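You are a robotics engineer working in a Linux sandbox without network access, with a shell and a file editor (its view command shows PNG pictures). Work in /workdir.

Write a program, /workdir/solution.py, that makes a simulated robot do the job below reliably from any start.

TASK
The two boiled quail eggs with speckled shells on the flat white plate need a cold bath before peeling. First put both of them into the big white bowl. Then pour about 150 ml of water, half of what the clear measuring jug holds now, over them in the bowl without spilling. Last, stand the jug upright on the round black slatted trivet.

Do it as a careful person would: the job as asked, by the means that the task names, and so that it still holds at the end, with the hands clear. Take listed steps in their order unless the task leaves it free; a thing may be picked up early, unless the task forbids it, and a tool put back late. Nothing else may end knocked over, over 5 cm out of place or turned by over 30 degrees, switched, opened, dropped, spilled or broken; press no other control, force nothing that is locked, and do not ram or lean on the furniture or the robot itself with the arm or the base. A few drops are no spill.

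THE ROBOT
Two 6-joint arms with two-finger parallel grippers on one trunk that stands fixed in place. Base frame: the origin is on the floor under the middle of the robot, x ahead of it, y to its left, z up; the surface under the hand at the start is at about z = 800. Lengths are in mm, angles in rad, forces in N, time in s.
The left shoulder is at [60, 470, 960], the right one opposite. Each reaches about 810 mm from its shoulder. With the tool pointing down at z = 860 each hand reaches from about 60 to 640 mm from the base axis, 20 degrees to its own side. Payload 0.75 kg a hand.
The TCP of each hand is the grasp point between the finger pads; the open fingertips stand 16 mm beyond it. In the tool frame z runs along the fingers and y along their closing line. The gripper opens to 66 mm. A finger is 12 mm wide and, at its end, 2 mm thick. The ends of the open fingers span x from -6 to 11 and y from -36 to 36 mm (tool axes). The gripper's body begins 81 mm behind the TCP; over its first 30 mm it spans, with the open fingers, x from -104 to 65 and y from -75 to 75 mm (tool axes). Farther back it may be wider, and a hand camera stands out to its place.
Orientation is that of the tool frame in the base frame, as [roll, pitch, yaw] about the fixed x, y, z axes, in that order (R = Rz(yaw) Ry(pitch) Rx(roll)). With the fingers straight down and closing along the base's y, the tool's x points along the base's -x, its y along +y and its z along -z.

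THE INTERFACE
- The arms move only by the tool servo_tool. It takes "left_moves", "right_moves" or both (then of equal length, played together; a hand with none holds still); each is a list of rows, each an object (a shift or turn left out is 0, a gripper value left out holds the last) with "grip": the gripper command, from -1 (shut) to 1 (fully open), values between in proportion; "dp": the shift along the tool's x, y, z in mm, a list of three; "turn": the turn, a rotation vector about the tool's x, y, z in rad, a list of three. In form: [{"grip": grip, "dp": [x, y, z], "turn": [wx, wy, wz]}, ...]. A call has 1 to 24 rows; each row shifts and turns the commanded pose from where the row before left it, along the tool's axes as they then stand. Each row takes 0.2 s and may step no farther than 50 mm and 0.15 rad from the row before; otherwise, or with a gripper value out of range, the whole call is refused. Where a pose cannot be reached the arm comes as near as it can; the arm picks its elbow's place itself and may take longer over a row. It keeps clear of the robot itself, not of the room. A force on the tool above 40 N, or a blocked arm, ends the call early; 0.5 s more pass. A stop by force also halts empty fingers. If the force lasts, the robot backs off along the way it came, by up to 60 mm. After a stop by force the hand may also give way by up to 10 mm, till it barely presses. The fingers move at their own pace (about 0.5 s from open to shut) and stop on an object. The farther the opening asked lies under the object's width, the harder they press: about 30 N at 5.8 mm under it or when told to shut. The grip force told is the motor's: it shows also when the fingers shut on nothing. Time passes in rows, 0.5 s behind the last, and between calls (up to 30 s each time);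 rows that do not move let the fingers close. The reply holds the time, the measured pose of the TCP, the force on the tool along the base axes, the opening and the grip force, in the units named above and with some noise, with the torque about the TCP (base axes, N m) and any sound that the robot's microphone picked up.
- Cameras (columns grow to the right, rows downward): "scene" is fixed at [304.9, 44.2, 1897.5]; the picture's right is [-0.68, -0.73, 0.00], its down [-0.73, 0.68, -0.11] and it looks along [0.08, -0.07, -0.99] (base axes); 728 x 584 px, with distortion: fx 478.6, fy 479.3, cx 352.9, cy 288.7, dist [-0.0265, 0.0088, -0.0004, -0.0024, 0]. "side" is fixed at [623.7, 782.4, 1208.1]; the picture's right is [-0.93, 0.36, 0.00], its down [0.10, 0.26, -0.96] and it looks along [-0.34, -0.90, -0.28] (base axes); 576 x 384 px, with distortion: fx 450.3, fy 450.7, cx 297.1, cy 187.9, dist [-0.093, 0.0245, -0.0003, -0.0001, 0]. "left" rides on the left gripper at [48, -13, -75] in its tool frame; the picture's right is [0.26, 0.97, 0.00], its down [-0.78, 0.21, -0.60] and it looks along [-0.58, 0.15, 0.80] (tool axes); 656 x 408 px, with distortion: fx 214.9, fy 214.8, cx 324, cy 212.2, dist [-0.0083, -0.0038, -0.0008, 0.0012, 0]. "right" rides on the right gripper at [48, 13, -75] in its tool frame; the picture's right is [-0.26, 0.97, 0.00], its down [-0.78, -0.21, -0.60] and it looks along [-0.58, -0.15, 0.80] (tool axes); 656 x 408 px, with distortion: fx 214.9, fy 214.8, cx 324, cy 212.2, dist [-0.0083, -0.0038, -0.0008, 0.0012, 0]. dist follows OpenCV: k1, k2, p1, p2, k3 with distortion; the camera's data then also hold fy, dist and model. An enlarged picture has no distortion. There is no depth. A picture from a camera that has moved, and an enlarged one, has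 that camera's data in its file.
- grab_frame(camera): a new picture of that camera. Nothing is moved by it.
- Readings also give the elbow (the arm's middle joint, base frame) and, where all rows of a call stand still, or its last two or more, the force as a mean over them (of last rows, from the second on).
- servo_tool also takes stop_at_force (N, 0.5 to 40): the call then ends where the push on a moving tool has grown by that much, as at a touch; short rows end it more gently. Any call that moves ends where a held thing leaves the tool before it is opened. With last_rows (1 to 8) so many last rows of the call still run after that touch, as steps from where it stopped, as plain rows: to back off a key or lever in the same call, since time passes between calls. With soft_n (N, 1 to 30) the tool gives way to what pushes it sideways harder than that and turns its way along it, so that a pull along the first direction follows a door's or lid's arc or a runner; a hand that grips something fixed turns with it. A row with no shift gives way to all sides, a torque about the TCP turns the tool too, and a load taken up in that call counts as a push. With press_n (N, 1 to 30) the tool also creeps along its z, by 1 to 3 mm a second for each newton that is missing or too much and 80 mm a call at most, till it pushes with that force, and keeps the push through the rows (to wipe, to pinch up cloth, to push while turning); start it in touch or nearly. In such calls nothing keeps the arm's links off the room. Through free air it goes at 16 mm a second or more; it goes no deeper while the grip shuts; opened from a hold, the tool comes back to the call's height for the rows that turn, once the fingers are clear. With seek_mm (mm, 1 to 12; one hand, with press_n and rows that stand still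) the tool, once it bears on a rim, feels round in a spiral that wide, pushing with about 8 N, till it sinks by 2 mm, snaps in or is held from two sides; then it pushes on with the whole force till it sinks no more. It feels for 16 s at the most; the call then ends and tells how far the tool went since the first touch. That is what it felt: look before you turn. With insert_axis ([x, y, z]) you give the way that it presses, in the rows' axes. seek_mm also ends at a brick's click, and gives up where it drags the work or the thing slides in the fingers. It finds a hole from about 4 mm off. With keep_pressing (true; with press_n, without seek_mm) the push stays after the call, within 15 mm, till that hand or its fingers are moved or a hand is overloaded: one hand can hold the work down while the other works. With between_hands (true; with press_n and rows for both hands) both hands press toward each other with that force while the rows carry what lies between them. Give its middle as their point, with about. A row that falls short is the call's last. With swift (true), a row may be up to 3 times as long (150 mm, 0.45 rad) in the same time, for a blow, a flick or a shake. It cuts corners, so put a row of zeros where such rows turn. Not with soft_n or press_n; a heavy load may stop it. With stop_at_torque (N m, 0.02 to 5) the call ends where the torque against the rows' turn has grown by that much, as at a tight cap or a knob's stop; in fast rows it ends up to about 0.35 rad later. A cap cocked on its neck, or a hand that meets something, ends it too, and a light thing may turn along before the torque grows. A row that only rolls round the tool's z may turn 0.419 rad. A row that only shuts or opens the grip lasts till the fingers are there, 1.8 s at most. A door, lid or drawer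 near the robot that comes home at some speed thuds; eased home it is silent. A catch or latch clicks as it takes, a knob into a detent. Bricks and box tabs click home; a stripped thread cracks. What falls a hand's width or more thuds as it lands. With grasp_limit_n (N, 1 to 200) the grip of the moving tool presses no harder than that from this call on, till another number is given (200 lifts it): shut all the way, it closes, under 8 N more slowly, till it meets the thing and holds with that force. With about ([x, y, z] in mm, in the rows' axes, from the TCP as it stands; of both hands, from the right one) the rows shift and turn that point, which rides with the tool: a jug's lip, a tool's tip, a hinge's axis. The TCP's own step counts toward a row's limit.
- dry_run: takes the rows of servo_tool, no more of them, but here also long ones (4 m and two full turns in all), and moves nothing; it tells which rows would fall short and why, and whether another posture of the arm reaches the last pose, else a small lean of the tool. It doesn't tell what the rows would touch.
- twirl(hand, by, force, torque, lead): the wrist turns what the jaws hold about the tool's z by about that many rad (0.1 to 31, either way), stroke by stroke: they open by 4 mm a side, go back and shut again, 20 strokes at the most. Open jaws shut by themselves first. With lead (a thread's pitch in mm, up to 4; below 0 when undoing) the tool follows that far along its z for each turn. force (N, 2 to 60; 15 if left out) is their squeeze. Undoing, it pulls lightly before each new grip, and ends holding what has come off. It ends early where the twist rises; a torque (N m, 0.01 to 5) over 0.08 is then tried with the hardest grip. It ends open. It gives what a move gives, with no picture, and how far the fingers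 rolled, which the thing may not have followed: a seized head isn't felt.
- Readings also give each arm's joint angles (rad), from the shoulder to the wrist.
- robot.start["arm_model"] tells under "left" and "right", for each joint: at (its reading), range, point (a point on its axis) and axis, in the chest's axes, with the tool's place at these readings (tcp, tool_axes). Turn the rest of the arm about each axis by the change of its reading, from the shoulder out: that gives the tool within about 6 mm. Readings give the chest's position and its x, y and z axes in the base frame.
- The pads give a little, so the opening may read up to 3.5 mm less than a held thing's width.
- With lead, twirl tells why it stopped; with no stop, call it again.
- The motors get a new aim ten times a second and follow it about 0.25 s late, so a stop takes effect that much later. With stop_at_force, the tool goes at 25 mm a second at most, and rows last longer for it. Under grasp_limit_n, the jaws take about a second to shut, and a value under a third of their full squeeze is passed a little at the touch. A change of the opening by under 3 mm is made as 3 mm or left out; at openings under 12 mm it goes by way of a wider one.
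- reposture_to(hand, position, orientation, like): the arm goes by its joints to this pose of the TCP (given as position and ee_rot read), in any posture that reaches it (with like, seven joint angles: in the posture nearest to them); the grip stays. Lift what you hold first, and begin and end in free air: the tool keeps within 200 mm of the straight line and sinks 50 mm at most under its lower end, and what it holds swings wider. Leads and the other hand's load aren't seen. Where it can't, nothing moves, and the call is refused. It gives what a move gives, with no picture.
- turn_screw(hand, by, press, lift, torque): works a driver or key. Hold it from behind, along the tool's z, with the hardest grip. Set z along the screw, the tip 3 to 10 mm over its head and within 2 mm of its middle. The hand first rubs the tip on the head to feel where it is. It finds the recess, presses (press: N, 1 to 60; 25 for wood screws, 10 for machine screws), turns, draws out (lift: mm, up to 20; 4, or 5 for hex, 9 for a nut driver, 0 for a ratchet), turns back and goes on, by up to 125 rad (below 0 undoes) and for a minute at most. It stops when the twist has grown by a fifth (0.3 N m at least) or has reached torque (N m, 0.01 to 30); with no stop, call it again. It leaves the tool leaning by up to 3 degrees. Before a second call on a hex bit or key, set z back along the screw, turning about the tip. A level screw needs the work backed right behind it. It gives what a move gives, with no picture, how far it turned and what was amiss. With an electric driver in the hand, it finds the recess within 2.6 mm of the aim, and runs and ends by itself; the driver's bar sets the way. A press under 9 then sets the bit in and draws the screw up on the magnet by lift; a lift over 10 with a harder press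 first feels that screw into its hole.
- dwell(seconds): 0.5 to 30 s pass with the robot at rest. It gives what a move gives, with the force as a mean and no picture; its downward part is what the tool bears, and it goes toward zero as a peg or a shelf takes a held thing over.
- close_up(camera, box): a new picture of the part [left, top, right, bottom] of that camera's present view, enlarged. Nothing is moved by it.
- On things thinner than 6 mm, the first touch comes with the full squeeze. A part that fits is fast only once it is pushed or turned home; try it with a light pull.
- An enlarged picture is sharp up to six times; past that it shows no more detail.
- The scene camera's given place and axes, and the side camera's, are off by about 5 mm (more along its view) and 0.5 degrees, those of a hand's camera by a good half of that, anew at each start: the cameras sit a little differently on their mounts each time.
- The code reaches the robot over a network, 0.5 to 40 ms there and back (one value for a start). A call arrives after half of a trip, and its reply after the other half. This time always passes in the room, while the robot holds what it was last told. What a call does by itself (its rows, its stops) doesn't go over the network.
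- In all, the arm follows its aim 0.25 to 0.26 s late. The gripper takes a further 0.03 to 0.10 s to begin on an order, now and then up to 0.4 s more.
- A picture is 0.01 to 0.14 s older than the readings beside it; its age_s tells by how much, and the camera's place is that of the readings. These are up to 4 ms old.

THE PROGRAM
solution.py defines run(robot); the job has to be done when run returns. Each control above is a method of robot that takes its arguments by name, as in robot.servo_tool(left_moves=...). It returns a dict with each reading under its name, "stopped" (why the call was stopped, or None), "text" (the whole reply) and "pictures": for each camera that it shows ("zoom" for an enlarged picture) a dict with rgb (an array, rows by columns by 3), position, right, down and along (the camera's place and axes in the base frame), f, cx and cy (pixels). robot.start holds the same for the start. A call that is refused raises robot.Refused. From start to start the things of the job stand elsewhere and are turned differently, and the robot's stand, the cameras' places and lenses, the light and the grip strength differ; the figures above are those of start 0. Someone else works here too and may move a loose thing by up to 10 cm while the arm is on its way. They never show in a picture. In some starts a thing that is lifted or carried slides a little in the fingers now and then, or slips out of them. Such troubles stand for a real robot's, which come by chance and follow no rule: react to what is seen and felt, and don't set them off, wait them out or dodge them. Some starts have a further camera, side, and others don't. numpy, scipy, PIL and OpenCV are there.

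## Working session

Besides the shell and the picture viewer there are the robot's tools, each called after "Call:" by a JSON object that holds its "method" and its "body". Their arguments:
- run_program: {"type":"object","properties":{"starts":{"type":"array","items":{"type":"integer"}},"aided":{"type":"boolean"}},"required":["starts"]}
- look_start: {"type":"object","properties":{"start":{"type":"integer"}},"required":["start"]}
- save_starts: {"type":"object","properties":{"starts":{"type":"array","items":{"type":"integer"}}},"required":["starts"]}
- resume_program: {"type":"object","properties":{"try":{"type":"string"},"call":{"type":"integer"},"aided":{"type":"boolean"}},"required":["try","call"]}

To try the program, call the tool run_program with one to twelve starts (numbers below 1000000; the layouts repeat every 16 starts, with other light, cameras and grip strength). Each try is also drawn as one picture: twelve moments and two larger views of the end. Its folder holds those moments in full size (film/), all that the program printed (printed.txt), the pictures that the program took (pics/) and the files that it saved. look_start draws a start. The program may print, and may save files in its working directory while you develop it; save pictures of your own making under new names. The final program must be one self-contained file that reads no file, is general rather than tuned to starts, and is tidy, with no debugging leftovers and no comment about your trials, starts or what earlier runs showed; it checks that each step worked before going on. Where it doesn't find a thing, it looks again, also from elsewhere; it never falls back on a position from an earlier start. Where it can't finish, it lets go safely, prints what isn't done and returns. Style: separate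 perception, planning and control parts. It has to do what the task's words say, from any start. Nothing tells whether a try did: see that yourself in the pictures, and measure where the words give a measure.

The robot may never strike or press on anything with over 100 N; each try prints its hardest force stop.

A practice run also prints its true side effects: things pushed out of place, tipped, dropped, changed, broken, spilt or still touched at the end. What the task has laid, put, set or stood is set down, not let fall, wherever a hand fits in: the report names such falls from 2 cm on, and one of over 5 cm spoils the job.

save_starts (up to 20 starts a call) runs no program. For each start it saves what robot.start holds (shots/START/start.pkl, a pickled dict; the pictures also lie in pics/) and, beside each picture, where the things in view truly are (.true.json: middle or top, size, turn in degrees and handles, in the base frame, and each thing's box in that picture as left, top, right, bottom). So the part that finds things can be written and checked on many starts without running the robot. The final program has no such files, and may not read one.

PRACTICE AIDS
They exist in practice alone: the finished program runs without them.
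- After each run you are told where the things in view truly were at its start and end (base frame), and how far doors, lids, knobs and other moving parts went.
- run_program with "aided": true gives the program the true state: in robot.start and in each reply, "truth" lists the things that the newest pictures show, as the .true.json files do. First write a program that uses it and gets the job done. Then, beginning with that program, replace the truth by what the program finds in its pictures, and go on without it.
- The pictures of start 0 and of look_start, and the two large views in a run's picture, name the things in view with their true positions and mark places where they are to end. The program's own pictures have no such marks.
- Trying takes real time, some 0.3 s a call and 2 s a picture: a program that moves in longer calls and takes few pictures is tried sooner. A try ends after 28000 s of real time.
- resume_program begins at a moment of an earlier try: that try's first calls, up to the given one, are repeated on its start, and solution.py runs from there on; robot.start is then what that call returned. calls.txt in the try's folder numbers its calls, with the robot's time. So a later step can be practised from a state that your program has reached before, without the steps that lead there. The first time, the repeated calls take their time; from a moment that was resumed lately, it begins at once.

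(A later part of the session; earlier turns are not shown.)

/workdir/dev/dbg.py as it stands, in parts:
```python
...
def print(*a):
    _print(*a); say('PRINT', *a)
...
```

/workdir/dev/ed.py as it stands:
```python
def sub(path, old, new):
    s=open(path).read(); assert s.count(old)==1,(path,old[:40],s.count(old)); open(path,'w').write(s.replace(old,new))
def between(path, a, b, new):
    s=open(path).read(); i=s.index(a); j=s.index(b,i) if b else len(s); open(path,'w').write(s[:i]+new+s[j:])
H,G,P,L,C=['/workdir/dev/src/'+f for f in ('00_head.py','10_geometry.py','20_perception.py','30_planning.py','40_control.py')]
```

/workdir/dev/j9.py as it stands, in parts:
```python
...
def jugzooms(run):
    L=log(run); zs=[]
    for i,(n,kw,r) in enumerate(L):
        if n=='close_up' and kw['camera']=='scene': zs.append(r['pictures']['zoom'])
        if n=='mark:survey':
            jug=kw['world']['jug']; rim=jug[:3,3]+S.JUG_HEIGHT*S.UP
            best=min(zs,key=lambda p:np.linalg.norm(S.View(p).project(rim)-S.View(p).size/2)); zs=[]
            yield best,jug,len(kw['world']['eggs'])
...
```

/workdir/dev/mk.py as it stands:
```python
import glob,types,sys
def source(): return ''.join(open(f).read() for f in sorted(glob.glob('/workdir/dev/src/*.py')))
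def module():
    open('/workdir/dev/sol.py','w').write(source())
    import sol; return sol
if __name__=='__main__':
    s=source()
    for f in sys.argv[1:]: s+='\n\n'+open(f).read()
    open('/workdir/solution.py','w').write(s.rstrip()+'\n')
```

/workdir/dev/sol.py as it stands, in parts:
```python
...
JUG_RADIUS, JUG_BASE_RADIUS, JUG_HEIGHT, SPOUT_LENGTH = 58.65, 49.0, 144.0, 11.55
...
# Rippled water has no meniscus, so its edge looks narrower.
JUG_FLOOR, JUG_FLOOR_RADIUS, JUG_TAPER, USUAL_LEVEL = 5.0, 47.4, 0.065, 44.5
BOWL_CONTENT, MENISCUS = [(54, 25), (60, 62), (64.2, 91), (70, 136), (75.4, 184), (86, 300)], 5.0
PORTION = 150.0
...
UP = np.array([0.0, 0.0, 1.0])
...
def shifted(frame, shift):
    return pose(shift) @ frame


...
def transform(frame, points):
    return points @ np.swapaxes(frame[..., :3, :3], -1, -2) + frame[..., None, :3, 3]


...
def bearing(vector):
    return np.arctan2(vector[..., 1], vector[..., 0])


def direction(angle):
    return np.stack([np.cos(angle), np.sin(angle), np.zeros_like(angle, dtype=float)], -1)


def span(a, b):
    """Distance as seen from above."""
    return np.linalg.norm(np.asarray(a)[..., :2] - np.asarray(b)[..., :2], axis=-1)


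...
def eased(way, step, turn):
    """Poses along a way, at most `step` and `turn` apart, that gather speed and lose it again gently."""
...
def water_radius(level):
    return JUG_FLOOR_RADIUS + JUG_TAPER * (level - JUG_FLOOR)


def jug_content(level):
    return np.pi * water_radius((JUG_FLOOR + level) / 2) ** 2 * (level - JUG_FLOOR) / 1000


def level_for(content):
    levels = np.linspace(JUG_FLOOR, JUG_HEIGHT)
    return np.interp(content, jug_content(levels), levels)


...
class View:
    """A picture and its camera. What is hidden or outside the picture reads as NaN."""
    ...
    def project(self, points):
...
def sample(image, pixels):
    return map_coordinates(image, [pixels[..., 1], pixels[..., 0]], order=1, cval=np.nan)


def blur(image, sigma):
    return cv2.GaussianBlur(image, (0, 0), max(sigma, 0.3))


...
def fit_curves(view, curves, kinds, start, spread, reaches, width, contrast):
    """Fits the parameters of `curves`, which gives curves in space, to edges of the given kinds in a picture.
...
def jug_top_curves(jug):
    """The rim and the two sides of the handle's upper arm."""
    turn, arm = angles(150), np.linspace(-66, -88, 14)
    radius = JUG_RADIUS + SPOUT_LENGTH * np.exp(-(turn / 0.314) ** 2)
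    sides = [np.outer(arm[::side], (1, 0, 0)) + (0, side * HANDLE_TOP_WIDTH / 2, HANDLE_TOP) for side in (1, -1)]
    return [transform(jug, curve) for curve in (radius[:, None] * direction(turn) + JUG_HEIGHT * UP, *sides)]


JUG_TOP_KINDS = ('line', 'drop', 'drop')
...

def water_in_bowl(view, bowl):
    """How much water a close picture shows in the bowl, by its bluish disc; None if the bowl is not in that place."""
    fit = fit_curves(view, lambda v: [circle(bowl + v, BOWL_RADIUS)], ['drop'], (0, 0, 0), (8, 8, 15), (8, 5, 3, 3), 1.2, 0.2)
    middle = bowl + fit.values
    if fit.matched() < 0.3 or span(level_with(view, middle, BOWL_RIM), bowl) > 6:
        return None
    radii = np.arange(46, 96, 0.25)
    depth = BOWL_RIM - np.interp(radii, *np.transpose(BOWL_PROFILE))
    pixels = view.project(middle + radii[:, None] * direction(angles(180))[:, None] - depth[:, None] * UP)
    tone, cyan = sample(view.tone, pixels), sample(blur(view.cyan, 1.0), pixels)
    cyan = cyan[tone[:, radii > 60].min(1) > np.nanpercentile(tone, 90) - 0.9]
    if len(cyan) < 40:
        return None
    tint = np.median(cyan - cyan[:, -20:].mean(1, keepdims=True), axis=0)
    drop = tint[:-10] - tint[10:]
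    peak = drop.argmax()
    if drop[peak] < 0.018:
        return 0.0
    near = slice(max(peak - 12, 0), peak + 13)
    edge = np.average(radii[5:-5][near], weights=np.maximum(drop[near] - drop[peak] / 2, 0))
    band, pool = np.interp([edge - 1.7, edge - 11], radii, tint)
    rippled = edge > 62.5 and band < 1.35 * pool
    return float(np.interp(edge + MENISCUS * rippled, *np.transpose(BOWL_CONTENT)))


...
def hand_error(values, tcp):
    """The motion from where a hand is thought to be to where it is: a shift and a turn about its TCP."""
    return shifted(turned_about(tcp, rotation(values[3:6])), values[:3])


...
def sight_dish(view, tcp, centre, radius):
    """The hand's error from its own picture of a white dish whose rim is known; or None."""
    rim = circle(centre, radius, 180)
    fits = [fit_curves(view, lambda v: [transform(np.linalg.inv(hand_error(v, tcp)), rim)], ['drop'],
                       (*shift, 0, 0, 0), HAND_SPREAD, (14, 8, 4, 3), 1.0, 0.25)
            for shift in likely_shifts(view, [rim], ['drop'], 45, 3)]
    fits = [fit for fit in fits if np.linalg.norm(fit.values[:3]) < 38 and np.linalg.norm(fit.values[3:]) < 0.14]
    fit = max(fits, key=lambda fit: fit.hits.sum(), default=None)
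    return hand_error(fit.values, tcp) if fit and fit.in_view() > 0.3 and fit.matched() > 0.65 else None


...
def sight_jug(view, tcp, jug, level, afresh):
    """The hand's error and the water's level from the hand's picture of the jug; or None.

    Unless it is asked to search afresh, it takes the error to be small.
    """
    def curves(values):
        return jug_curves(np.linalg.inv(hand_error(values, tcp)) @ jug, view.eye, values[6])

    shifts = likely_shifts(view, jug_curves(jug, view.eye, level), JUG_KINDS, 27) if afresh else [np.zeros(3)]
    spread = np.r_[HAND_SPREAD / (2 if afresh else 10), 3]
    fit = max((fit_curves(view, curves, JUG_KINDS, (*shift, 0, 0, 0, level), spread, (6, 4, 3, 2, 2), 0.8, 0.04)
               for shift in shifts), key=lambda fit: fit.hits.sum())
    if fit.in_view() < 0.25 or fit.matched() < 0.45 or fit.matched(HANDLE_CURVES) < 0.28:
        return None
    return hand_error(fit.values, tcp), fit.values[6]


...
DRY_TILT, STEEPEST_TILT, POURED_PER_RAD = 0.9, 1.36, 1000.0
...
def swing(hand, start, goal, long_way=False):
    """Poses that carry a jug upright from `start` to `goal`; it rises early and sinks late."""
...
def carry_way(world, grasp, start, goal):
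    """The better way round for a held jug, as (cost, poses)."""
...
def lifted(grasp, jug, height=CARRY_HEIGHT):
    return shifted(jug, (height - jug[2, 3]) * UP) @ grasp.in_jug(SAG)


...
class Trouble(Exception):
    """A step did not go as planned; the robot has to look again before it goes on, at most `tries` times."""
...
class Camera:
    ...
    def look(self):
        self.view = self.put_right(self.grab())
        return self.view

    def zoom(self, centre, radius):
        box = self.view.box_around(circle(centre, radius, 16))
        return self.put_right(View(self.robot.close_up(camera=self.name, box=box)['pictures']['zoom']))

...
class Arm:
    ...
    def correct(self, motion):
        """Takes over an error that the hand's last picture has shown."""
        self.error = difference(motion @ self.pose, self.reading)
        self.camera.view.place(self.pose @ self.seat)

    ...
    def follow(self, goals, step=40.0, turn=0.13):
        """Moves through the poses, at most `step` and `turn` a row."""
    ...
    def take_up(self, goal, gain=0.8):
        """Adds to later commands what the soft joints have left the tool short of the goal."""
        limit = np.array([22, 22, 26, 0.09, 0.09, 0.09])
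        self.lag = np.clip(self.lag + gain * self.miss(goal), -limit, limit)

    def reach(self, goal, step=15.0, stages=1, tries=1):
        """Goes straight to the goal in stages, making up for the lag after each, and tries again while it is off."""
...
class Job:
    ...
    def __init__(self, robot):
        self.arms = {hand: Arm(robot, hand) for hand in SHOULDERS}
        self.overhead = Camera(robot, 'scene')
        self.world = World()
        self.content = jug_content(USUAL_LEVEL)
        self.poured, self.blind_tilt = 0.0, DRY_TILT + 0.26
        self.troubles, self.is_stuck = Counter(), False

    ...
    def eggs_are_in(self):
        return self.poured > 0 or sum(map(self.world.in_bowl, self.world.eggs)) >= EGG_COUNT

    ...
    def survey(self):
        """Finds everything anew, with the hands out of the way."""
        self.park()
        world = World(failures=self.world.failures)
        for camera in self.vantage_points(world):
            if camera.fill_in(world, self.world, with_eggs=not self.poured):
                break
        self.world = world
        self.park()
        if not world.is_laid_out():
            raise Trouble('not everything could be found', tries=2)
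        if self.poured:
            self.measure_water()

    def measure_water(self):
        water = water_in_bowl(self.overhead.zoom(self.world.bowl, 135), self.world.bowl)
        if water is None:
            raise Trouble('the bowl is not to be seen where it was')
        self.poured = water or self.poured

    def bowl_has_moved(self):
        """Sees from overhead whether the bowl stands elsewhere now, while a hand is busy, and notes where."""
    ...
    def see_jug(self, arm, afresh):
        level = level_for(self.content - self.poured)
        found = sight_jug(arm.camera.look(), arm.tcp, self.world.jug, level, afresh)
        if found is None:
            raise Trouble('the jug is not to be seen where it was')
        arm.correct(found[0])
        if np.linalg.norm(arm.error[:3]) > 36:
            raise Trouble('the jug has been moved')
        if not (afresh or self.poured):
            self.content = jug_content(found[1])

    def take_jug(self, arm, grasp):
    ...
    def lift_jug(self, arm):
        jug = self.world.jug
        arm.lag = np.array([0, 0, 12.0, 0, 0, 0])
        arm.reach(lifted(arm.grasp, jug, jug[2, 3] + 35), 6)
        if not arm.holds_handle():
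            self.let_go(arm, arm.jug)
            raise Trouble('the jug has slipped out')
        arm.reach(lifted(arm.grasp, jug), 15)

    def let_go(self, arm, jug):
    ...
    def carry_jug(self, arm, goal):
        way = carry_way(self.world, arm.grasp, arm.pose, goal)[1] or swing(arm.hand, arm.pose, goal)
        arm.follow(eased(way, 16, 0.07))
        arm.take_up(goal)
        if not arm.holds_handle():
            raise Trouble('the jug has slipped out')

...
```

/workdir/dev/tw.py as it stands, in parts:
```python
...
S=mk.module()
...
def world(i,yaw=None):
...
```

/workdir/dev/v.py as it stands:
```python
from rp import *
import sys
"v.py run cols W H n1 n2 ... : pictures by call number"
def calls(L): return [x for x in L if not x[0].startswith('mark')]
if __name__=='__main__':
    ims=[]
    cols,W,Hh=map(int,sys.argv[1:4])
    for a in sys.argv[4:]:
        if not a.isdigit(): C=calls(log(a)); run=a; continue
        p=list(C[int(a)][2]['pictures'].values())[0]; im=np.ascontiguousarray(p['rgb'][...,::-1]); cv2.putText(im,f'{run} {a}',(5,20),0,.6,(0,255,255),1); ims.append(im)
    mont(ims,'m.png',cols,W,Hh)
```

View /workdir/dev/m.png

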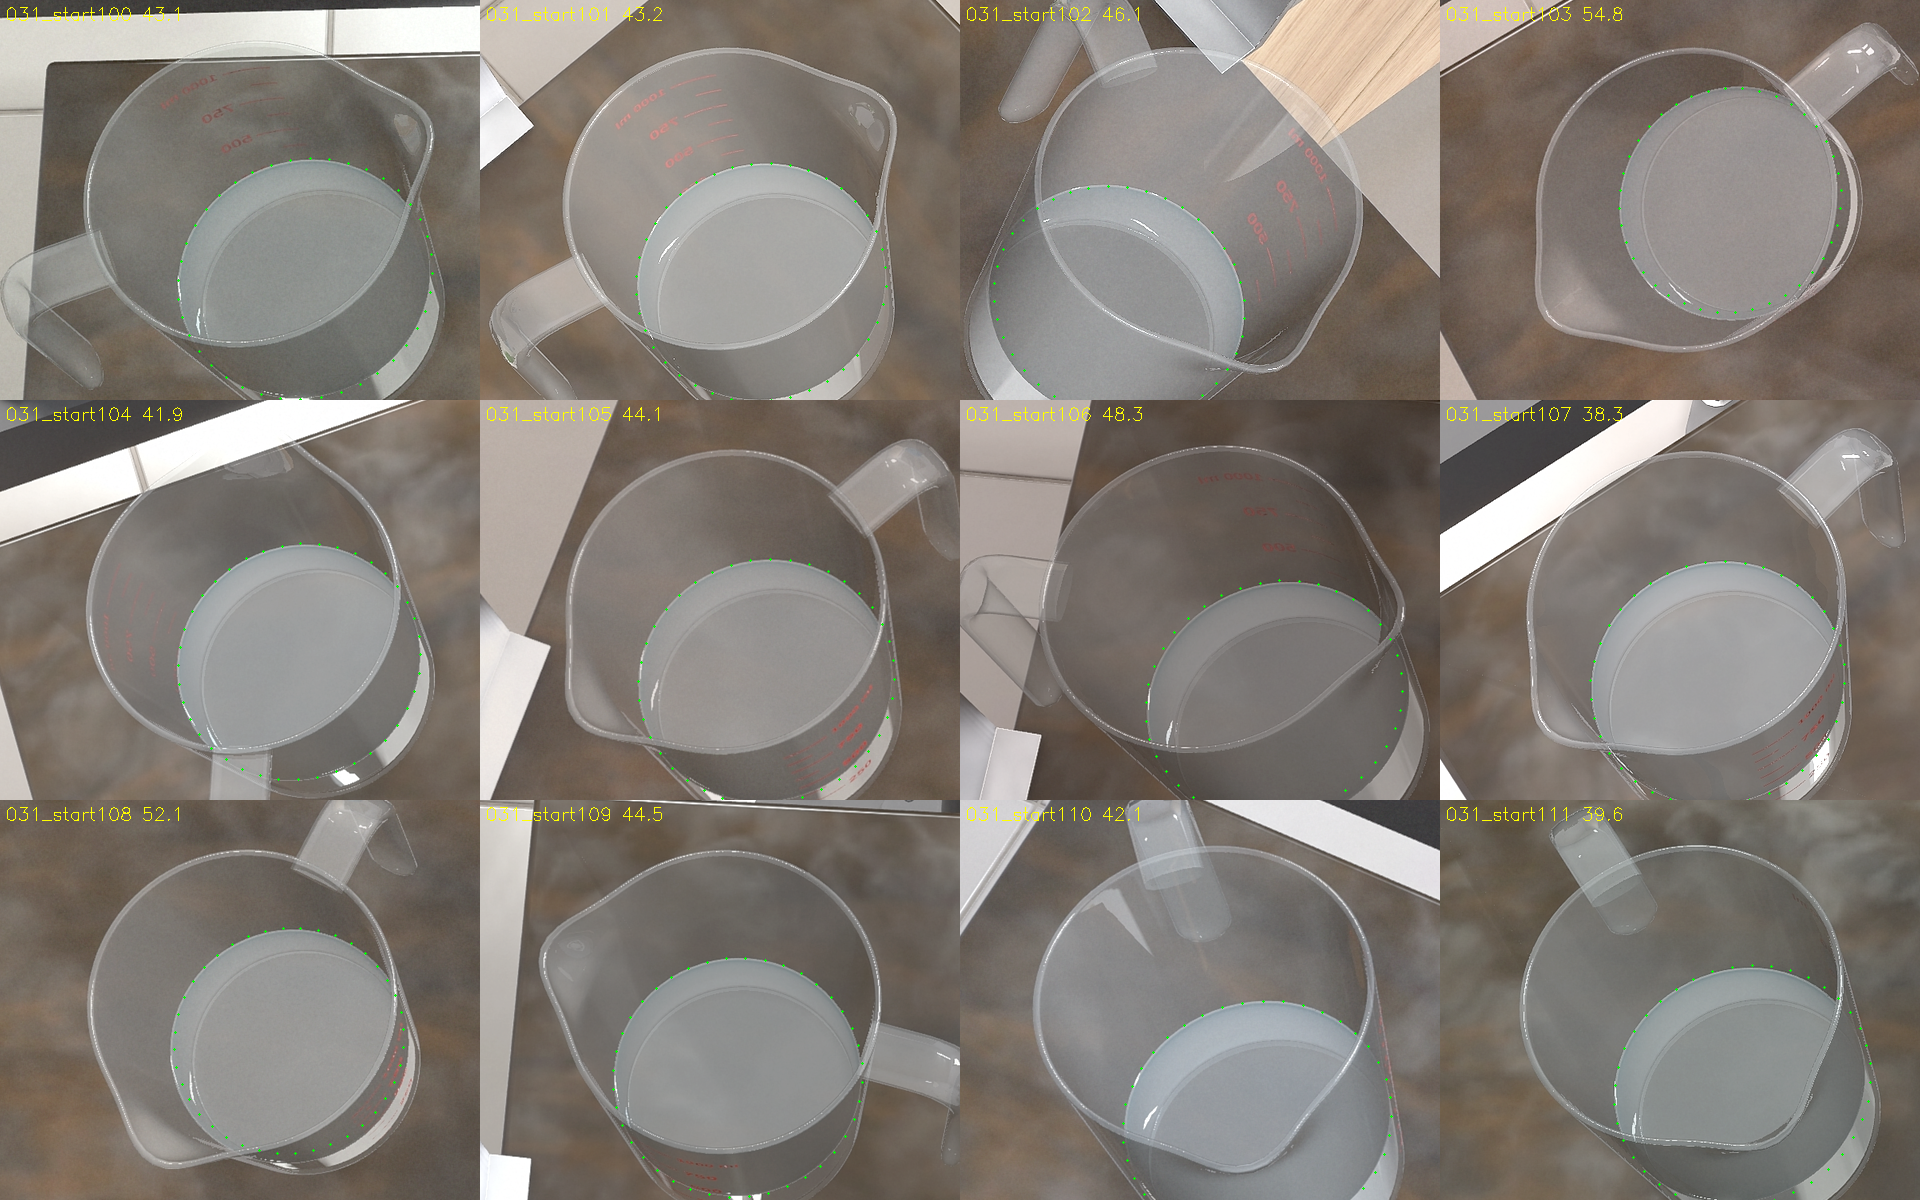

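```bash
cd /workdir/dev; cat > j10.py <<'EOF'
from j9 import *
def level(v,jug,dr):
    foot=jug[:3,3]; levels=np.arange(20,80,0.25); ways=S.direction(S.bearing(foot-v.eye)+np.linspace(-1.0,1.0,40))
    pts=foot+(S.water_radius(levels)+dr)[:,None,None]*ways+levels[:,None,None]*S.UP
    out=[]
    for im in (v.tone,v.cyan):
        im=S.blur(im,1.0)
        a=S.sample(im,v.project(pts-0.8*ways)); b=S.sample(im,v.project(pts+0.8*ways))
        d=np.median(a-b,axis=1); k=d.argmax(); near=slice(max(k-16,0),k+17)
        out+= [round(float(np.average(levels[near],weights=np.maximum(d[near]-d[k]/2,0))),1),round(float(d[k]),3)]
    return out
import os
for run in sys.argv[1:]:
    out=[]
    for k,(p,jug,ne) in enumerate(jugzooms(run)):
        if not ne or k>2: break
        v=S.View(p); out.append(level(v,jug,0.7)); sl=S.span(jug[:3,3],v.eye)/(v.eye[2]-845)
    print(run,f'slant {sl:.2f}',out)
EOF
python j10.py 031_start1{00,01,02,03,04,05,06,07,08,09,10,11} $(cd ../runs; ls -d 023* 022*)
```

```text
031_start100 slant 0.41 [[46.1, 0.419, 45.3, 0.126], [45.9, 0.408, 45.2, 0.118], [46.0, 0.401, 45.3, 0.115]]
031_start101 slant 0.36 [[44.7, 0.337, 43.9, 0.11], [44.8, 0.353, 43.9, 0.112], [44.8, 0.351, 43.9, 0.111]]
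031_start102 slant 0.53 [[44.1, 0.235, 43.3, 0.089], [44.1, 0.233, 43.2, 0.084], [44.1, 0.226, 43.2, 0.085]]
031_start103 slant 0.19 [[44.5, 0.308, 44.0, 0.091], [44.4, 0.299, 44.1, 0.085], [44.4, 0.287, 44.0, 0.091]]
031_start104 slant 0.33 [[43.5, 0.484, 43.0, 0.113], [43.8, 0.47, 43.3, 0.107], [43.8, 0.478, 43.3, 0.11]]
031_start105 slant 0.36 [[46.9, 0.346, 45.9, 0.116], [46.9, 0.353, 45.9, 0.115], [46.8, 0.353, 45.8, 0.116]]
031_start106 slant 0.50 [[45.2, 0.46, 44.3, 0.119], [45.2, 0.442, 44.4, 0.115], [45.2, 0.452, 44.3, 0.113]]
031_start107 slant 0.33 [[40.2, 0.424, 39.5, 0.14], [40.2, 0.419, 39.5, 0.14], [40.2, 0.42, 39.5, 0.138]]
031_start108 slant 0.26 [[45.2, 0.175, 44.8, 0.07], [45.2, 0.168, 45.0, 0.064], [45.2, 0.166, 44.8, 0.068]]
031_start109 slant 0.31 [[46.1, 0.496, 45.5, 0.123], [46.1, 0.48, 45.5, 0.123], [46.0, 0.482, 45.4, 0.12]]
031_start110 slant 0.53 [[44.1, 0.374, 43.3, 0.114], [44.0, 0.376, 43.2, 0.103], [44.1, 0.373, 43.3, 0.106]]
031_start111 slant 0.43 [[42.3, 0.394, 41.7, 0.11], [42.1, 0.389, 41.6, 0.105], [42.2, 0.4, 41.6, 0.107]]
022_start32 slant 0.47 [[43.5, 0.285, 43.1, 0.102], [43.4, 0.28, 43.1, 0.101], [43.4, 0.265, 43.1, 0.099]]
022_start34 slant 0.61 [[44.9, 0.334, 44.2, 0.114], [44.8, 0.326, 44.1, 0.109], [44.8, 0.327, 44.1, 0.111]]
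022_start35 slant 0.30 [[47.0, 0.283, 46.1, 0.097], [47.0, 0.279, 46.1, 0.095], [47.0, 0.279, 46.2, 0.094]]
022_start37 slant 0.51 [[45.8, 0.398, 45.0, 0.114], [45.8, 0.394, 45.0, 0.112], [45.8, 0.393, 45.0, 0.114]]
022_start38 slant 0.53 [[44.6, 0.213, 43.5, 0.087], [44.6, 0.226, 43.5, 0.087], [44.6, 0.226, 43.4, 0.087]]
022_start40 slant 0.48 [[44.3, 0.423, 43.6, 0.107], [44.4, 0.413, 43.7, 0.106], [44.4, 0.423, 43.5, 0.105]]
022_start41 slant 0.37 [[44.4, 0.34, 44.5, 0.09], [44.4, 0.334, 44.5, 0.09], [44.4, 0.34, 44.4, 0.092]]
022_start42 slant 0.49 [[43.9, 0.293, 43.1, 0.105], [43.9, 0.289, 43.1, 0.105], [43.9, 0.289, 43.1, 0.103]]
022_start43 slant 0.37 [[44.1, 0.288, 43.2, 0.099], [44.1, 0.285, 43.2, 0.094], [44.2, 0.277, 43.2, 0.096]]
022_start44 slant 0.35 [[45.1, 0.37, 44.7, 0.103], [45.1, 0.37, 44.7, 0.104], [45.1, 0.369, 44.6, 0.104]]
022_start45 slant 0.04 [[52.6, 0.339, 50.4, 0.124], [52.4, 0.335, 50.8, 0.117], [52.2, 0.339, 50.9, 0.12]]
022_start46 slant 0.26 [[43.9, 0.411, 43.5, 0.117], [43.6, 0.41, 43.2, 0.114], [43.8, 0.406, 43.4, 0.113]]
023_start48 slant 0.34 [[44.7, 0.404, 43.9, 0.112], [44.6, 0.394, 43.8, 0.111], [44.7, 0.396, 43.8, 0.108]]
023_start49 slant 0.35 [[45.9, 0.49, 45.1, 0.112], [45.6, 0.494, 44.8, 0.107], [45.6, 0.499, 44.8, 0.107]]
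023_start50 slant 0.45 [[44.3, 0.38, 43.6, 0.13], [44.2, 0.367, 43.5, 0.125], [44.3, 0.366, 43.5, 0.124]]
023_start51 slant 0.20 [[40.1, 0.369, 39.4, 0.122], [39.8, 0.356, 39.5, 0.114], [40.1, 0.341, 39.5, 0.119]]
023_start52 slant 0.33 [[44.7, 0.43, 44.0, 0.136], [44.6, 0.432, 44.0, 0.132], [44.6, 0.427, 43.9, 0.132]]
023_start53 slant 0.44 [[44.7, 0.284, 44.1, 0.092], [44.8, 0.293, 44.2, 0.088], [44.8, 0.288, 44.2, 0.088]]
023_start54 slant 0.33 [[44.0, 0.436, 43.2, 0.114], [44.1, 0.428, 43.1, 0.111], [44.0, 0.422, 43.1, 0.114]]
023_start55 slant 0.23 [[46.3, 0.443, 45.6, 0.142], [46.1, 0.437, 45.5, 0.138], [46.2, 0.435, 45.5, 0.139]]
023_start56 slant 0.19 [[45.6, 0.405, 44.4, 0.103], [45.6, 0.401, 44.5, 0.103], [45.6, 0.395, 44.5, 0.105]]
023_start57 slant 0.26 [[40.9, 0.506, 40.3, 0.124], [40.7, 0.496, 40.1, 0.119], [40.8, 0.505, 40.2, 0.12]]
023_start58 slant 0.34 [[44.0, 0.433, 43.1, 0.129], [44.0, 0.43, 43.1, 0.126], [44.0, 0.429, 43.1, 0.125]]
023_start63 slant 0.25 [[42.5, 0.508, 41.8, 0.108], [42.6, 0.499, 42.0, 0.102], [42.4, 0.51, 41.8, 0.109]]
```

```bash
cd /workdir/dev; cat > j10.py <<'EOF'
from j9 import *
def level(v,jug,dr):
    fit=S.fit_curves(v,lambda x:S.jug_top_curves(S.shifted(jug,x)),S.JUG_TOP_KINDS,(0,0,0),(8,8,20),(2.5,1.5,1.5),0.7,0.03)
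    foot=jug[:3,3]+fit.values; levels=np.arange(12,110,0.25); ways=S.direction(S.bearing(foot-v.eye)+np.linspace(-1.0,1.0,40))
    out=[]
    im=S.blur(v.tone,1.0)
    for dr in (0.2,0.7,1.2):
        pts=foot+(S.water_radius(levels)+dr)[:,None,None]*ways+levels[:,None,None]*S.UP
        a=S.sample(im,v.project(pts-0.8*ways)); b=S.sample(im,v.project(pts+0.8*ways))
        d=np.median(a-b,axis=1); k=d.argmax(); near=slice(max(k-40,0),k+41)
        out+= [float(np.average(levels[near],weights=np.maximum(d[near]-d[k]/2,0)))]
    return out+[d[k],fit.values[2]]
R=[]
for run in sys.argv[1:]:
    out=[]
    for k,(p,jug,ne) in enumerate(jugzooms(run)):
        if not ne or k>2: break
        v=S.View(p); out.append(level(v,jug,0.7)); sl=S.span(jug[:3,3],v.eye)/(v.eye[2]-845)
    R.append((sl,run,np.mean(out,0),np.std(out,0)))
for r in sorted(R): print(f'{r[0]:.2f}',*r[1:])
EOF
python j10.py 031_start1{00,01,02,03,04,05,06,07,08,09,10,11} $(cd ../runs; ls -d 023* 022* 021*)
```

```text
0.04 022_start45 [51.55 48.22 44.9   0.34 13.01] [0.11 0.12 0.13 0.   0.12]
0.13 021_start2 [45.7  43.64 41.55  0.45 -0.99] [0.05 0.04 0.05 0.   0.14]
0.17 021_start7 [44.13 42.26 40.41  0.49  9.75] [0.06 0.04 0.03 0.   0.15]
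0.19 023_start56 [47.47 45.6  43.73  0.4   0.04] [0.02 0.02 0.02 0.01 0.1 ]
0.19 031_start103 [45.62 44.3  42.89  0.26  3.26] [0.06 0.05 0.04 0.   0.02]
0.20 023_start51 [ 42.52  40.97  39.52   0.37 -14.46] [0.08 0.09 0.11 0.01 0.18]
0.23 023_start55 [46.51 44.94 43.34  0.45 14.  ] [0.05 0.04 0.04 0.   0.43]
0.25 023_start63 [44.29 42.81 41.34  0.5  -3.82] [0.06 0.06 0.04 0.01 0.35]
0.26 022_start46 [44.85 43.6  42.35  0.39  2.85] [0.12 0.12 0.11 0.   0.4 ]
0.26 031_start108 [46.2  45.16 44.48  0.17  2.02] [0.03 0.03 0.05 0.   0.11]
0.26 023_start57 [42.66 41.18 39.78  0.5  -6.06] [0.04 0.05 0.06 0.01 0.13]
0.30 022_start35 [47.75 46.56 45.38  0.27 10.22] [0.01 0.02 0.02 0.   0.11]
0.31 031_start109 [47.25 45.98 44.7   0.49  2.17] [0.02 0.02 0.03 0.01 0.39]
0.32 021_start1 [45.64 44.4  43.2   0.52  2.66] [0.04 0.03 0.03 0.   0.35]
0.33 031_start104 [44.73 43.54 42.38  0.46  5.66] [0.21 0.2  0.2  0.   0.8 ]
0.33 023_start52 [45.65 44.46 43.29  0.42  5.85] [0.05 0.06 0.04 0.   0.28]
0.33 031_start107 [41.63 40.31 39.01  0.42 -3.49] [0.   0.01 0.01 0.   0.1 ]
0.33 023_start54 [44.97 43.76 42.55  0.46  7.07] [0.01 0.02 0.02 0.   0.19]
0.33 021_start5 [46.4  45.1  43.82  0.25  7.4 ] [0.05 0.06 0.08 0.01 0.05]
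0.34 023_start58 [44.57 43.27 42.08  0.47 14.72] [0.01 0.01 0.02 0.   0.15]
0.34 023_start48 [45.65 44.57 43.5   0.37  4.69] [0.07 0.06 0.07 0.   0.25]
0.35 023_start49 [46.56 45.42 44.28  0.5   8.41] [0.11 0.06 0.07 0.   1.06]
0.35 022_start44 [45.98 45.06 44.12  0.31  5.41] [0.06 0.05 0.05 0.   0.22]
0.36 031_start105 [47.79 46.52 45.27  0.39  9.37] [0.01 0.02 0.04 0.01 0.28]
0.36 031_start101 [45.81 44.66 43.54  0.34  3.03] [0.02 0.03 0.04 0.01 0.05]
0.37 022_start43 [45.42 44.31 43.28  0.29 -8.58] [0.01 0.02 0.02 0.   0.08]
0.37 022_start41 [45.24 44.53 43.8   0.24 11.22] [0.03 0.05 0.04 0.   0.06]
0.41 031_start100 [46.72 45.77 44.83  0.39 14.53] [0.08 0.08 0.08 0.01 0.51]
0.43 031_start111 [43.22 42.24 41.35  0.38 -4.18] [0.08 0.09 0.08 0.01 0.24]
0.43 021_start4 [45.77 44.8  43.84  0.41  4.88] [0.   0.   0.   0.   0.07]
0.44 023_start53 [45.67 44.86 44.11  0.35  9.35] [0.03 0.02 0.02 0.01 0.12]
0.45 023_start50 [45.21 44.22 43.18  0.38  4.79] [0.06 0.05 0.05 0.01 0.13]
0.46 021_start3 [44.09 43.15 42.23  0.31  3.43] [0.05 0.05 0.05 0.01 0.04]
0.47 022_start32 [44.3  43.56 42.95  0.23  6.9 ] [0.05 0.05 0.04 0.   0.11]
0.48 022_start40 [45.24 44.35 43.44  0.42 -1.35] [0.03 0.03 0.02 0.   0.51]
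0.49 022_start42 [44.74 43.88 43.02  0.29 -3.9 ] [0.02 0.03 0.03 0.   0.1 ]
0.50 031_start106 [46.08 45.1  44.2   0.45 10.47] [0.03 0.04 0.04 0.   0.04]
0.51 022_start37 [46.56 45.77 44.98  0.39 -1.82] [0.01 0.01 0.01 0.   0.07]
0.53 022_start38 [45.54 44.68 43.85  0.22 11.28] [0.01 0.01 0.01 0.   0.12]
0.53 031_start110 [44.92 44.08 43.24  0.38  3.78] [0.03 0.03 0.02 0.   0.12]
0.53 031_start102 [44.95 44.12 43.35  0.22 -3.66] [0.02 0.02 0.03 0.01 0.19]
0.61 022_start34 [45.43 44.71 44.01  0.33 -7.36] [0.03 0.02 0.02 0.   0.11]
```

```bash
cd /workdir/dev; cat > e1.py <<'EOF'
from ed import *
sub(H, "JUG_FLOOR, JUG_FLOOR_RADIUS, JUG_TAPER, USUAL_LEVEL = 5.0, 47.4, 0.065, 44.5", "JUG_FLOOR, JUG_FLOOR_RADIUS, JUG_TAPER = 4.0, 47.35, 0.065")
sub(P, '''def water_in_bowl(view, bowl):''', '''def crest(places, values, reach):
    """The middle of the highest peak of the values, from the part that stands above half its height."""
    peak = values.argmax()
    near = slice(max(peak - reach, 0), peak + reach + 1)
    return np.average(places[near], weights=np.maximum(values[near] - values[peak] / 2, 0))


def water_in_jug(view, jug):
    """How much water a close picture from above shows in a standing jug, by its far shore; None if that is unclear."""
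    fit = fit_curves(view, lambda v: jug_top_curves(shifted(jug, v)), JUG_TOP_KINDS,
                     (0, 0, 0), (8, 8, 20), (2.5, 1.5, 1.5), 0.7, 0.03)
    foot, levels = jug[:3, 3] + fit.values, np.arange(20, 90, 0.25)
    ways, tone = direction(bearing(foot - view.eye) + np.linspace(-1, 1, 40)), blur(view.tone, 1.0)
    shores = foot + water_radius(levels)[:, None, None] * ways + levels[:, None, None] * UP
    drop = np.median(np.nan_to_num(sample(tone, view.project(shores)) - sample(tone, view.project(shores + 1.4 * ways))), axis=1)
    return float(jug_content(crest(levels, drop, 40))) if drop.max() > 0.08 else None


def water_in_bowl(view, bowl):''')
sub(P, '''    peak = drop.argmax()
    if drop[peak] < 0.018:
        return 0.0
    near = slice(max(peak - 12, 0), peak + 13)
    edge = np.average(radii[5:-5][near], weights=np.maximum(drop[near] - drop[peak] / 2, 0))
''', '''    if drop.max() < 0.018:
        return 0.0
    edge = crest(radii[5:-5], drop, 12)
''')
sub(P, '''"""The hand's error and the water's level from the hand's picture of the jug; or None.''', '''"""The hand's error from its own picture of the jug, with water at about that level; or None.''')
sub(P, "    return hand_error(fit.values, tcp), fit.values[6]\n", "    return hand_error(fit.values, tcp)\n")
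sub(C, "        self.content = jug_content(USUAL_LEVEL)\n        self.poured, self.blind_tilt = 0.0, DRY_TILT + 0.26\n",
       "        self.content, self.poured, self.blind_tilt = 2 * PORTION, 0.0, DRY_TILT + 0.26\n")
sub(C, '''        level = level_for(self.content - self.poured)
        found = sight_jug(arm.camera.look(), arm.tcp, self.world.jug, level, afresh)
        if found is None:
            raise Trouble('the jug is not to be seen where it was')
        arm.correct(found[0])
        if np.linalg.norm(arm.error[:3]) > 36:
            raise Trouble('the jug has been moved')
        if not (afresh or self.poured):
            self.content = jug_content(found[1])
''', '''        motion = sight_jug(arm.camera.look(), arm.tcp, self.world.jug, level_for(self.content - self.poured), afresh)
        if motion is None:
            raise Trouble('the jug is not to be seen where it was')
        arm.correct(motion)
        if np.linalg.norm(arm.error[:3]) > 36:
            raise Trouble('the jug has been moved')
''')
sub(C, '''        if self.poured:
            self.measure_water()

''', '''        if self.poured:
            self.measure_water()
        elif self.eggs_are_in():
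            self.measure_content()

    def measure_content(self):
        view = self.overhead.zoom(transform(self.world.jug, JUG_HEIGHT * UP)[0], 115)
        self.content = water_in_jug(view, self.world.jug) or self.content

''')
sub(C, '''        arm.reach(lifted(arm.grasp, jug), 15)
''', '''        self.glide(arm, [arm.pose, lifted(arm.grasp, jug)], 10)
''')
sub(C, '''        way = carry_way(self.world, arm.grasp, arm.pose, goal)[1] or swing(arm.hand, arm.pose, goal)
        arm.follow(eased(way, 16, 0.07))
        arm.take_up(goal)
''', '''        self.glide(arm, carry_way(self.world, arm.grasp, arm.pose, goal)[1] or swing(arm.hand, arm.pose, goal), 16)

    def glide(self, arm, way, step):
        """Takes the jug along a way without a jerk."""
        arm.follow(eased(way, step, 0.07))
        arm.take_up(way[-1])
''')
EOF
python e1.py; grep -n "USUAL_LEVEL\|sight_jug\|water_in" *.py src/*.py | grep -v "^sol.py" | cut -c1-170 | head -30
```

```text
e1.py:2:sub(H, "JUG_FLOOR, JUG_FLOOR_RADIUS, JUG_TAPER, USUAL_LEVEL = 5.0, 47.4, 0.065, 44.5", "JUG_FLOOR, JUG_FLOOR_RADIUS, JUG_TAPER = 4.0, 47.35, 0.065")
e1.py:3:sub(P, '''def water_in_bowl(view, bowl):''', '''def crest(places, values, reach):
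e1.py:10:def water_in_jug(view, jug):
e1.py:21:def water_in_bowl(view, bowl):''')
e1.py:33:sub(C, "        self.content = jug_content(USUAL_LEVEL)\n        self.poured, self.blind_tilt = 0.0, DRY_TILT + 0.26\n",
e1.py:36:        found = sight_jug(arm.camera.look(), arm.tcp, self.world.jug, level, afresh)
e1.py:44:''', '''        motion = sight_jug(arm.camera.look(), arm.tcp, self.world.jug, level_for(self.content - self.poured), afresh)
e1.py:61:        self.content = water_in_jug(view, self.world.jug) or self.content
fake.py:75:    S.sight_jug=lambda v,tcp,jug,level,a:(np.eye(4),44.5)
fake.py:76:    S.water_in_bowl=lambda v,b: max(f.water,0) if S.span(b,w.bowl)<6 else None
j4.py:17:        jug=kw['world']['jug']; r=S.sight_jug(v,bel[:3,3],jug,44.5,kw['afresh']); f=max(fits,key=lambda f:f.hits.sum()); fits.clear()
j5.py:13:        S.sight_jug(v,bel[:3,3],j,44.5,kw['afresh']); f=max(fits,key=lambda f:f.hits.sum()); fits.clear()
j8.py:12:            r0=S.sight_jug(v,bel[:3,3],jug,44.5,True)
t11.py:14:        mo,lv=keep[d,m['flip']]; v.move(mo); r=S.sight_jug(v,(mo@rd)[:3,3],jug,lv,False)
t11.py:17:            r=S.sight_jug(v,(mo@rd)[:3,3],S.shifted(jug,sh*S.direction(rng.uniform(0,6.3))),lv,False); print('        moved',sh,r is not None,q())
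t11.py:19:        r=S.sight_jug(v,rd[:3,3],jug,44.5,True)
t11.py:24:                r=S.sight_jug(v,rd[:3,3],S.shifted(jug,sh*S.direction(rng.uniform(0,6.3))),44.5,True); print('        moved',sh,r is not None,q())
w3.py:4:    print(run,' '.join(f"{water_in_bowl(v,b) or 0:.0f}" for k,v,b in waters(run)))
src/20_perception.py:340:def water_in_jug(view, jug):
src/20_perception.py:351:def water_in_bowl(view, bowl):
src/20_perception.py:439:def sight_jug(view, tcp, jug, level, afresh):
src/40_control.py:325:        self.content = water_in_jug(view, self.world.jug) or self.content
src/40_control.py:328:        water = water_in_bowl(self.overhead.zoom(self.world.bowl, 135), self.world.bowl)
src/40_control.py:465:        motion = sight_jug(arm.camera.look(), arm.tcp, self.world.jug, level_for(self.content - self.poured), afresh)
```

```bash
cd /workdir/dev; sed -i 's/S.sight_jug=lambda v,tcp,jug,level,a:(np.eye(4),44.5)/S.sight_jug=lambda v,tcp,jug,level,a:np.eye(4); S.water_in_jug=lambda v,j:300.0/' fake.py; python -c "import mk; mk.module()"; cat > j11.py <<'EOF'
from j9 import *
for run in sys.argv[1:]:
    print(run[4:],[round(S.water_in_jug(S.View(p),jug) or 0) for p,jug,ne in jugzooms(run)],end='; ')
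EOF
python j11.py 031_start1{00,01,02,03,04,05,06,07,08,09,10,11} $(cd ../runs; ls -d 023* 022*); echo; python fake.py 7 7,lift 7,pourstall,trivet,shallow 4,latebowl,eggslip,jugslip 2>&1 | grep -v "let go"; for s in 100 101 102 103 104 105 106 107 108 109 110 111; do grep -h "PRINT\|STOP\|TEXT" ../runs/031_start$s/trace.txt; done
```

```text
start100 [312, 310, 311, 194]; start101 [302, 302, 302, 169, 157]; start102 [297, 297, 298, 162]; start103 [300, 299, 299, 201]; start104 [291, 295, 294, 293, 183]; start105 [317, 316, 316, 0]; start106 [306, 305, 306, 188]; start107 [268, 268, 268, 133]; start108 [306, 306, 306, 228]; start109 [313, 312, 312, 312, 161]; start110 [297, 297, 298, 164]; start111 [284, 282, 283, 0]; start32 [294, 293, 292, 139]; start34 [302, 303, 302, 303, 302, 172]; start35 [317, 317, 316, 189]; start37 [311, 311, 311, 202]; start38 [302, 302, 302, 302, 302, 163]; start40 [299, 300, 299, 299, 299, 298, 299]; start41 [302, 301, 301, 129]; start42 [296, 296, 296, 296, 296, 296, 296, 296, 296]; start43 [299, 299, 299, 188]; start44 [306, 305, 305, 306, 128]; start45 [329, 330, 328, 268, 156]; start46 [295, 292, 293, 147]; start48 [302, 301, 301, 149]; start49 [309, 308, 308, 309, 309, 310, 182]; start50 [299, 298, 298, 175]; start51 [273, 272, 273, 168]; start52 [301, 301, 300, 160]; start53 [304, 304, 304, 171, 0]; start54 [295, 295, 295, 175]; start55 [304, 304, 304, 162]; start56 [309, 309, 309, 309, 309, 159]; start57 [276, 275, 275, 172]; start58 [291, 291, 291, 291, 293]; start63 [288, 288, 287, 167]; 
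== 7 {}
Done, with about 152 ml in the bowl.
   calls 119 pics 64 water 152 held [False, False] 4 s
== 7 {'lift': 1}
   FAULT lift
Looking again, because the right arm was stopped.
Done, with about 152 ml in the bowl.
   calls 149 pics 72 water 152 held [False, False] 6 s
== 7 {'pourstall': 1, 'trivet': 1, 'shallow': 1}
   FAULT shallow
   FAULT pourstall
Looking again, because the right arm was stopped.
   FAULT trivet
Looking again, because something has been moved.
Done, with about 152 ml in the bowl.
   calls 129 pics 72 water 152 held [False, False] 4 s
== 4 {'latebowl': 1, 'eggslip': 1, 'jugslip': 1}
   FAULT eggslip
Looking again, because the egg is not in the fingers.
   FAULT latebowl
Looking again, because the bowl has been moved.
   FAULT jugslip
Looking again, because the jug has slipped out.
Done, with about 152 ml in the bowl.
   calls 153 pics 82 water 152 held [False, False] 8 s
[167] PRINT Done, with about 151 ml in the bowl.
[217] PRINT Done, with about 149 ml in the bowl.
[166] PRINT Done, with about 152 ml in the bowl.
[170] PRINT Done, with about 153 ml in the bowl.
[199] PRINT Done, with about 151 ml in the bowl.
[166] PRINT Done, with about 163 ml in the bowl.
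[190] PRINT Done, with about 147 ml in the bowl.
[169] PRINT Done, with about 157 ml in the bowl.
[167] PRINT Done, with about 146 ml in the bowl.
[214] PRINT Done, with about 150 ml in the bowl.
[173] PRINT Done, with about 148 ml in the bowl.
[162] PRINT Done, with about 140 ml in the bowl.
```

```bash
cd /workdir/dev; python mk.py; python - <<'EOF'
import ast,re,collections
s=open('/workdir/solution.py').read(); t=ast.parse(s)
words=collections.Counter(re.findall(r'[A-Za-z_]\w*',s))
names=set()
for n in ast.walk(t):
    if isinstance(n,(ast.FunctionDef,ast.ClassDef)): names.add(n.name)
    if isinstance(n,ast.Name) and isinstance(n.ctx,ast.Store): names.add(n.id)
    if isinstance(n,ast.alias): names.add(n.asname or n.name)
    if isinstance(n,ast.Attribute) and isinstance(n.ctx,ast.Store): names.add(n.attr)
print('once:',[n for n in names if words[n]<2])
for f in ast.walk(t):
    if isinstance(f,ast.FunctionDef):
        st={n.id for n in ast.walk(f) if isinstance(n,ast.Name) and isinstance(n.ctx,ast.Store)}|{a.arg for a in f.args.args}
        ld={n.id for n in ast.walk(f) if isinstance(n,ast.Name) and isinstance(n.ctx,ast.Load)}
        u=st-ld-{'_','self'}
        if u: print('unused in',f.name,u)
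for i,l in enumerate(s.split('\n'),1):
    if len(l)>120: print(i,len(l),l)
print(len(s.split('\n')))
EOF
```

```text
once: ['run', 'FINGERTIP']
156 125     return [plus(way[i], (place - i) * changes[i]) for place, i in zip(places, np.minimum(places.astype(int), len(way) - 2))]
167 128     """Where the things stand (the middle of each one's rim or top, the jug's pose), and where a hand has failed to take one."""
344 125 EDGE_KERNELS = {'drop': balanced(-TAPS * np.exp(-TAPS ** 2 / 2)), 'line': balanced((1 - TAPS ** 2) * np.exp(-TAPS ** 2 / 2))}
387 125         traces = [trace(tone, view.project(curve), reach * scale, width, kind) for curve, kind in zip(curves(values), kinds)]
400 127     seen, hits = np.add.reduceat([np.isfinite(strength), good & (abs(misses(values)) < 2)], np.cumsum(points) - points, 1, int)
413 123         fit = fit_curves(view, lambda v: [circle(point + v, radius)], ['drop'], (0, 0, 0), (20, 20, 6), (10, 5, 4), 2, 0.2)
415 122         if fit.in_view() * fit.matched() > 0.4 and abs(fit.values[2]) < 30 and np.nanpercentile(inside, 65) > white - 0.4:
451 127     score = sum(chart.rings(TRIVET_RADIUS + np.array([-5, beside]), lambda ring, gap: np.clip((ring - gap) / 0.3, -0.3, 1), 90)
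477 127     score = rim.rings(JUG_RADIUS + np.array([-4, 0, 4]), bright_line(0.08)) + 0.5 * cv2.dilate(disc, np.ones((7, 7), np.uint8))
513 138     """The eggs that lie within `radius` of `middle`, at its height: blobs that are yellower than a dish, or brighter than the counter."""
563 129     drop = np.median(np.nan_to_num(sample(tone, view.project(shores)) - sample(tone, view.project(shores + 1.4 * ways))), axis=1)
569 126     fit = fit_curves(view, lambda v: [circle(bowl + v, BOWL_RADIUS)], ['drop'], (0, 0, 0), (8, 8, 15), (8, 5, 3, 3), 1.2, 0.2)
642 121     sides = [bar + section * side for side in cone_outline((eye - bar) / section, (1, HANDLE_END + 8), (1, 110), 24)[:2]]
751 127     mount = [(x, y, z) for (x, z), y in grid([(-97, -100), (-104, -124), (-78, -108), (-58, -116), (-64, -142)], (-22, 0, 22))]
810 121     return min(gap_to(points, things + bases).min(), (gap_to(balls, things) - radii).min(), stand.min(), upper_arm.min())
861 131     return [pose(at_height(SHOULDERS[hand] + 380 * direction(heading), 1100), pointing_down(heading, 0.1)) for heading in headings]
946 131     beside = [spot for gap in (48, 85) for spot in circle(at_height(world.plate, COUNTER + EGG_WIDTH / 2), PLATE_RADIUS + gap, 24)]
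984 134             options += [(cost + more + relay_price, replace(move, relay=low)) for more, low in egg_relay_options(rest, move.hand)[:1]]
1030 126         return np.vstack([hand_points(self.hand, HANDLE_THICKNESS), transform(np.linalg.inv(self.in_jug(sag)), jug_points())])
1196 124                           + span(stop[:3, 3], self.world.jug[:3, 3]) / 200, index) for index, stop in enumerate(self.stops))
1300 127             world.eggs += [egg for egg in self.eggs(world) if all(span(egg.centre, known.centre) > 22 for known in world.eggs)]
1835 123     print('Not done: ' + '; '.join(job.undone()) if job.undone() else f'Done, with about {job.poured:.0f} ml in the bowl.')
1836
```

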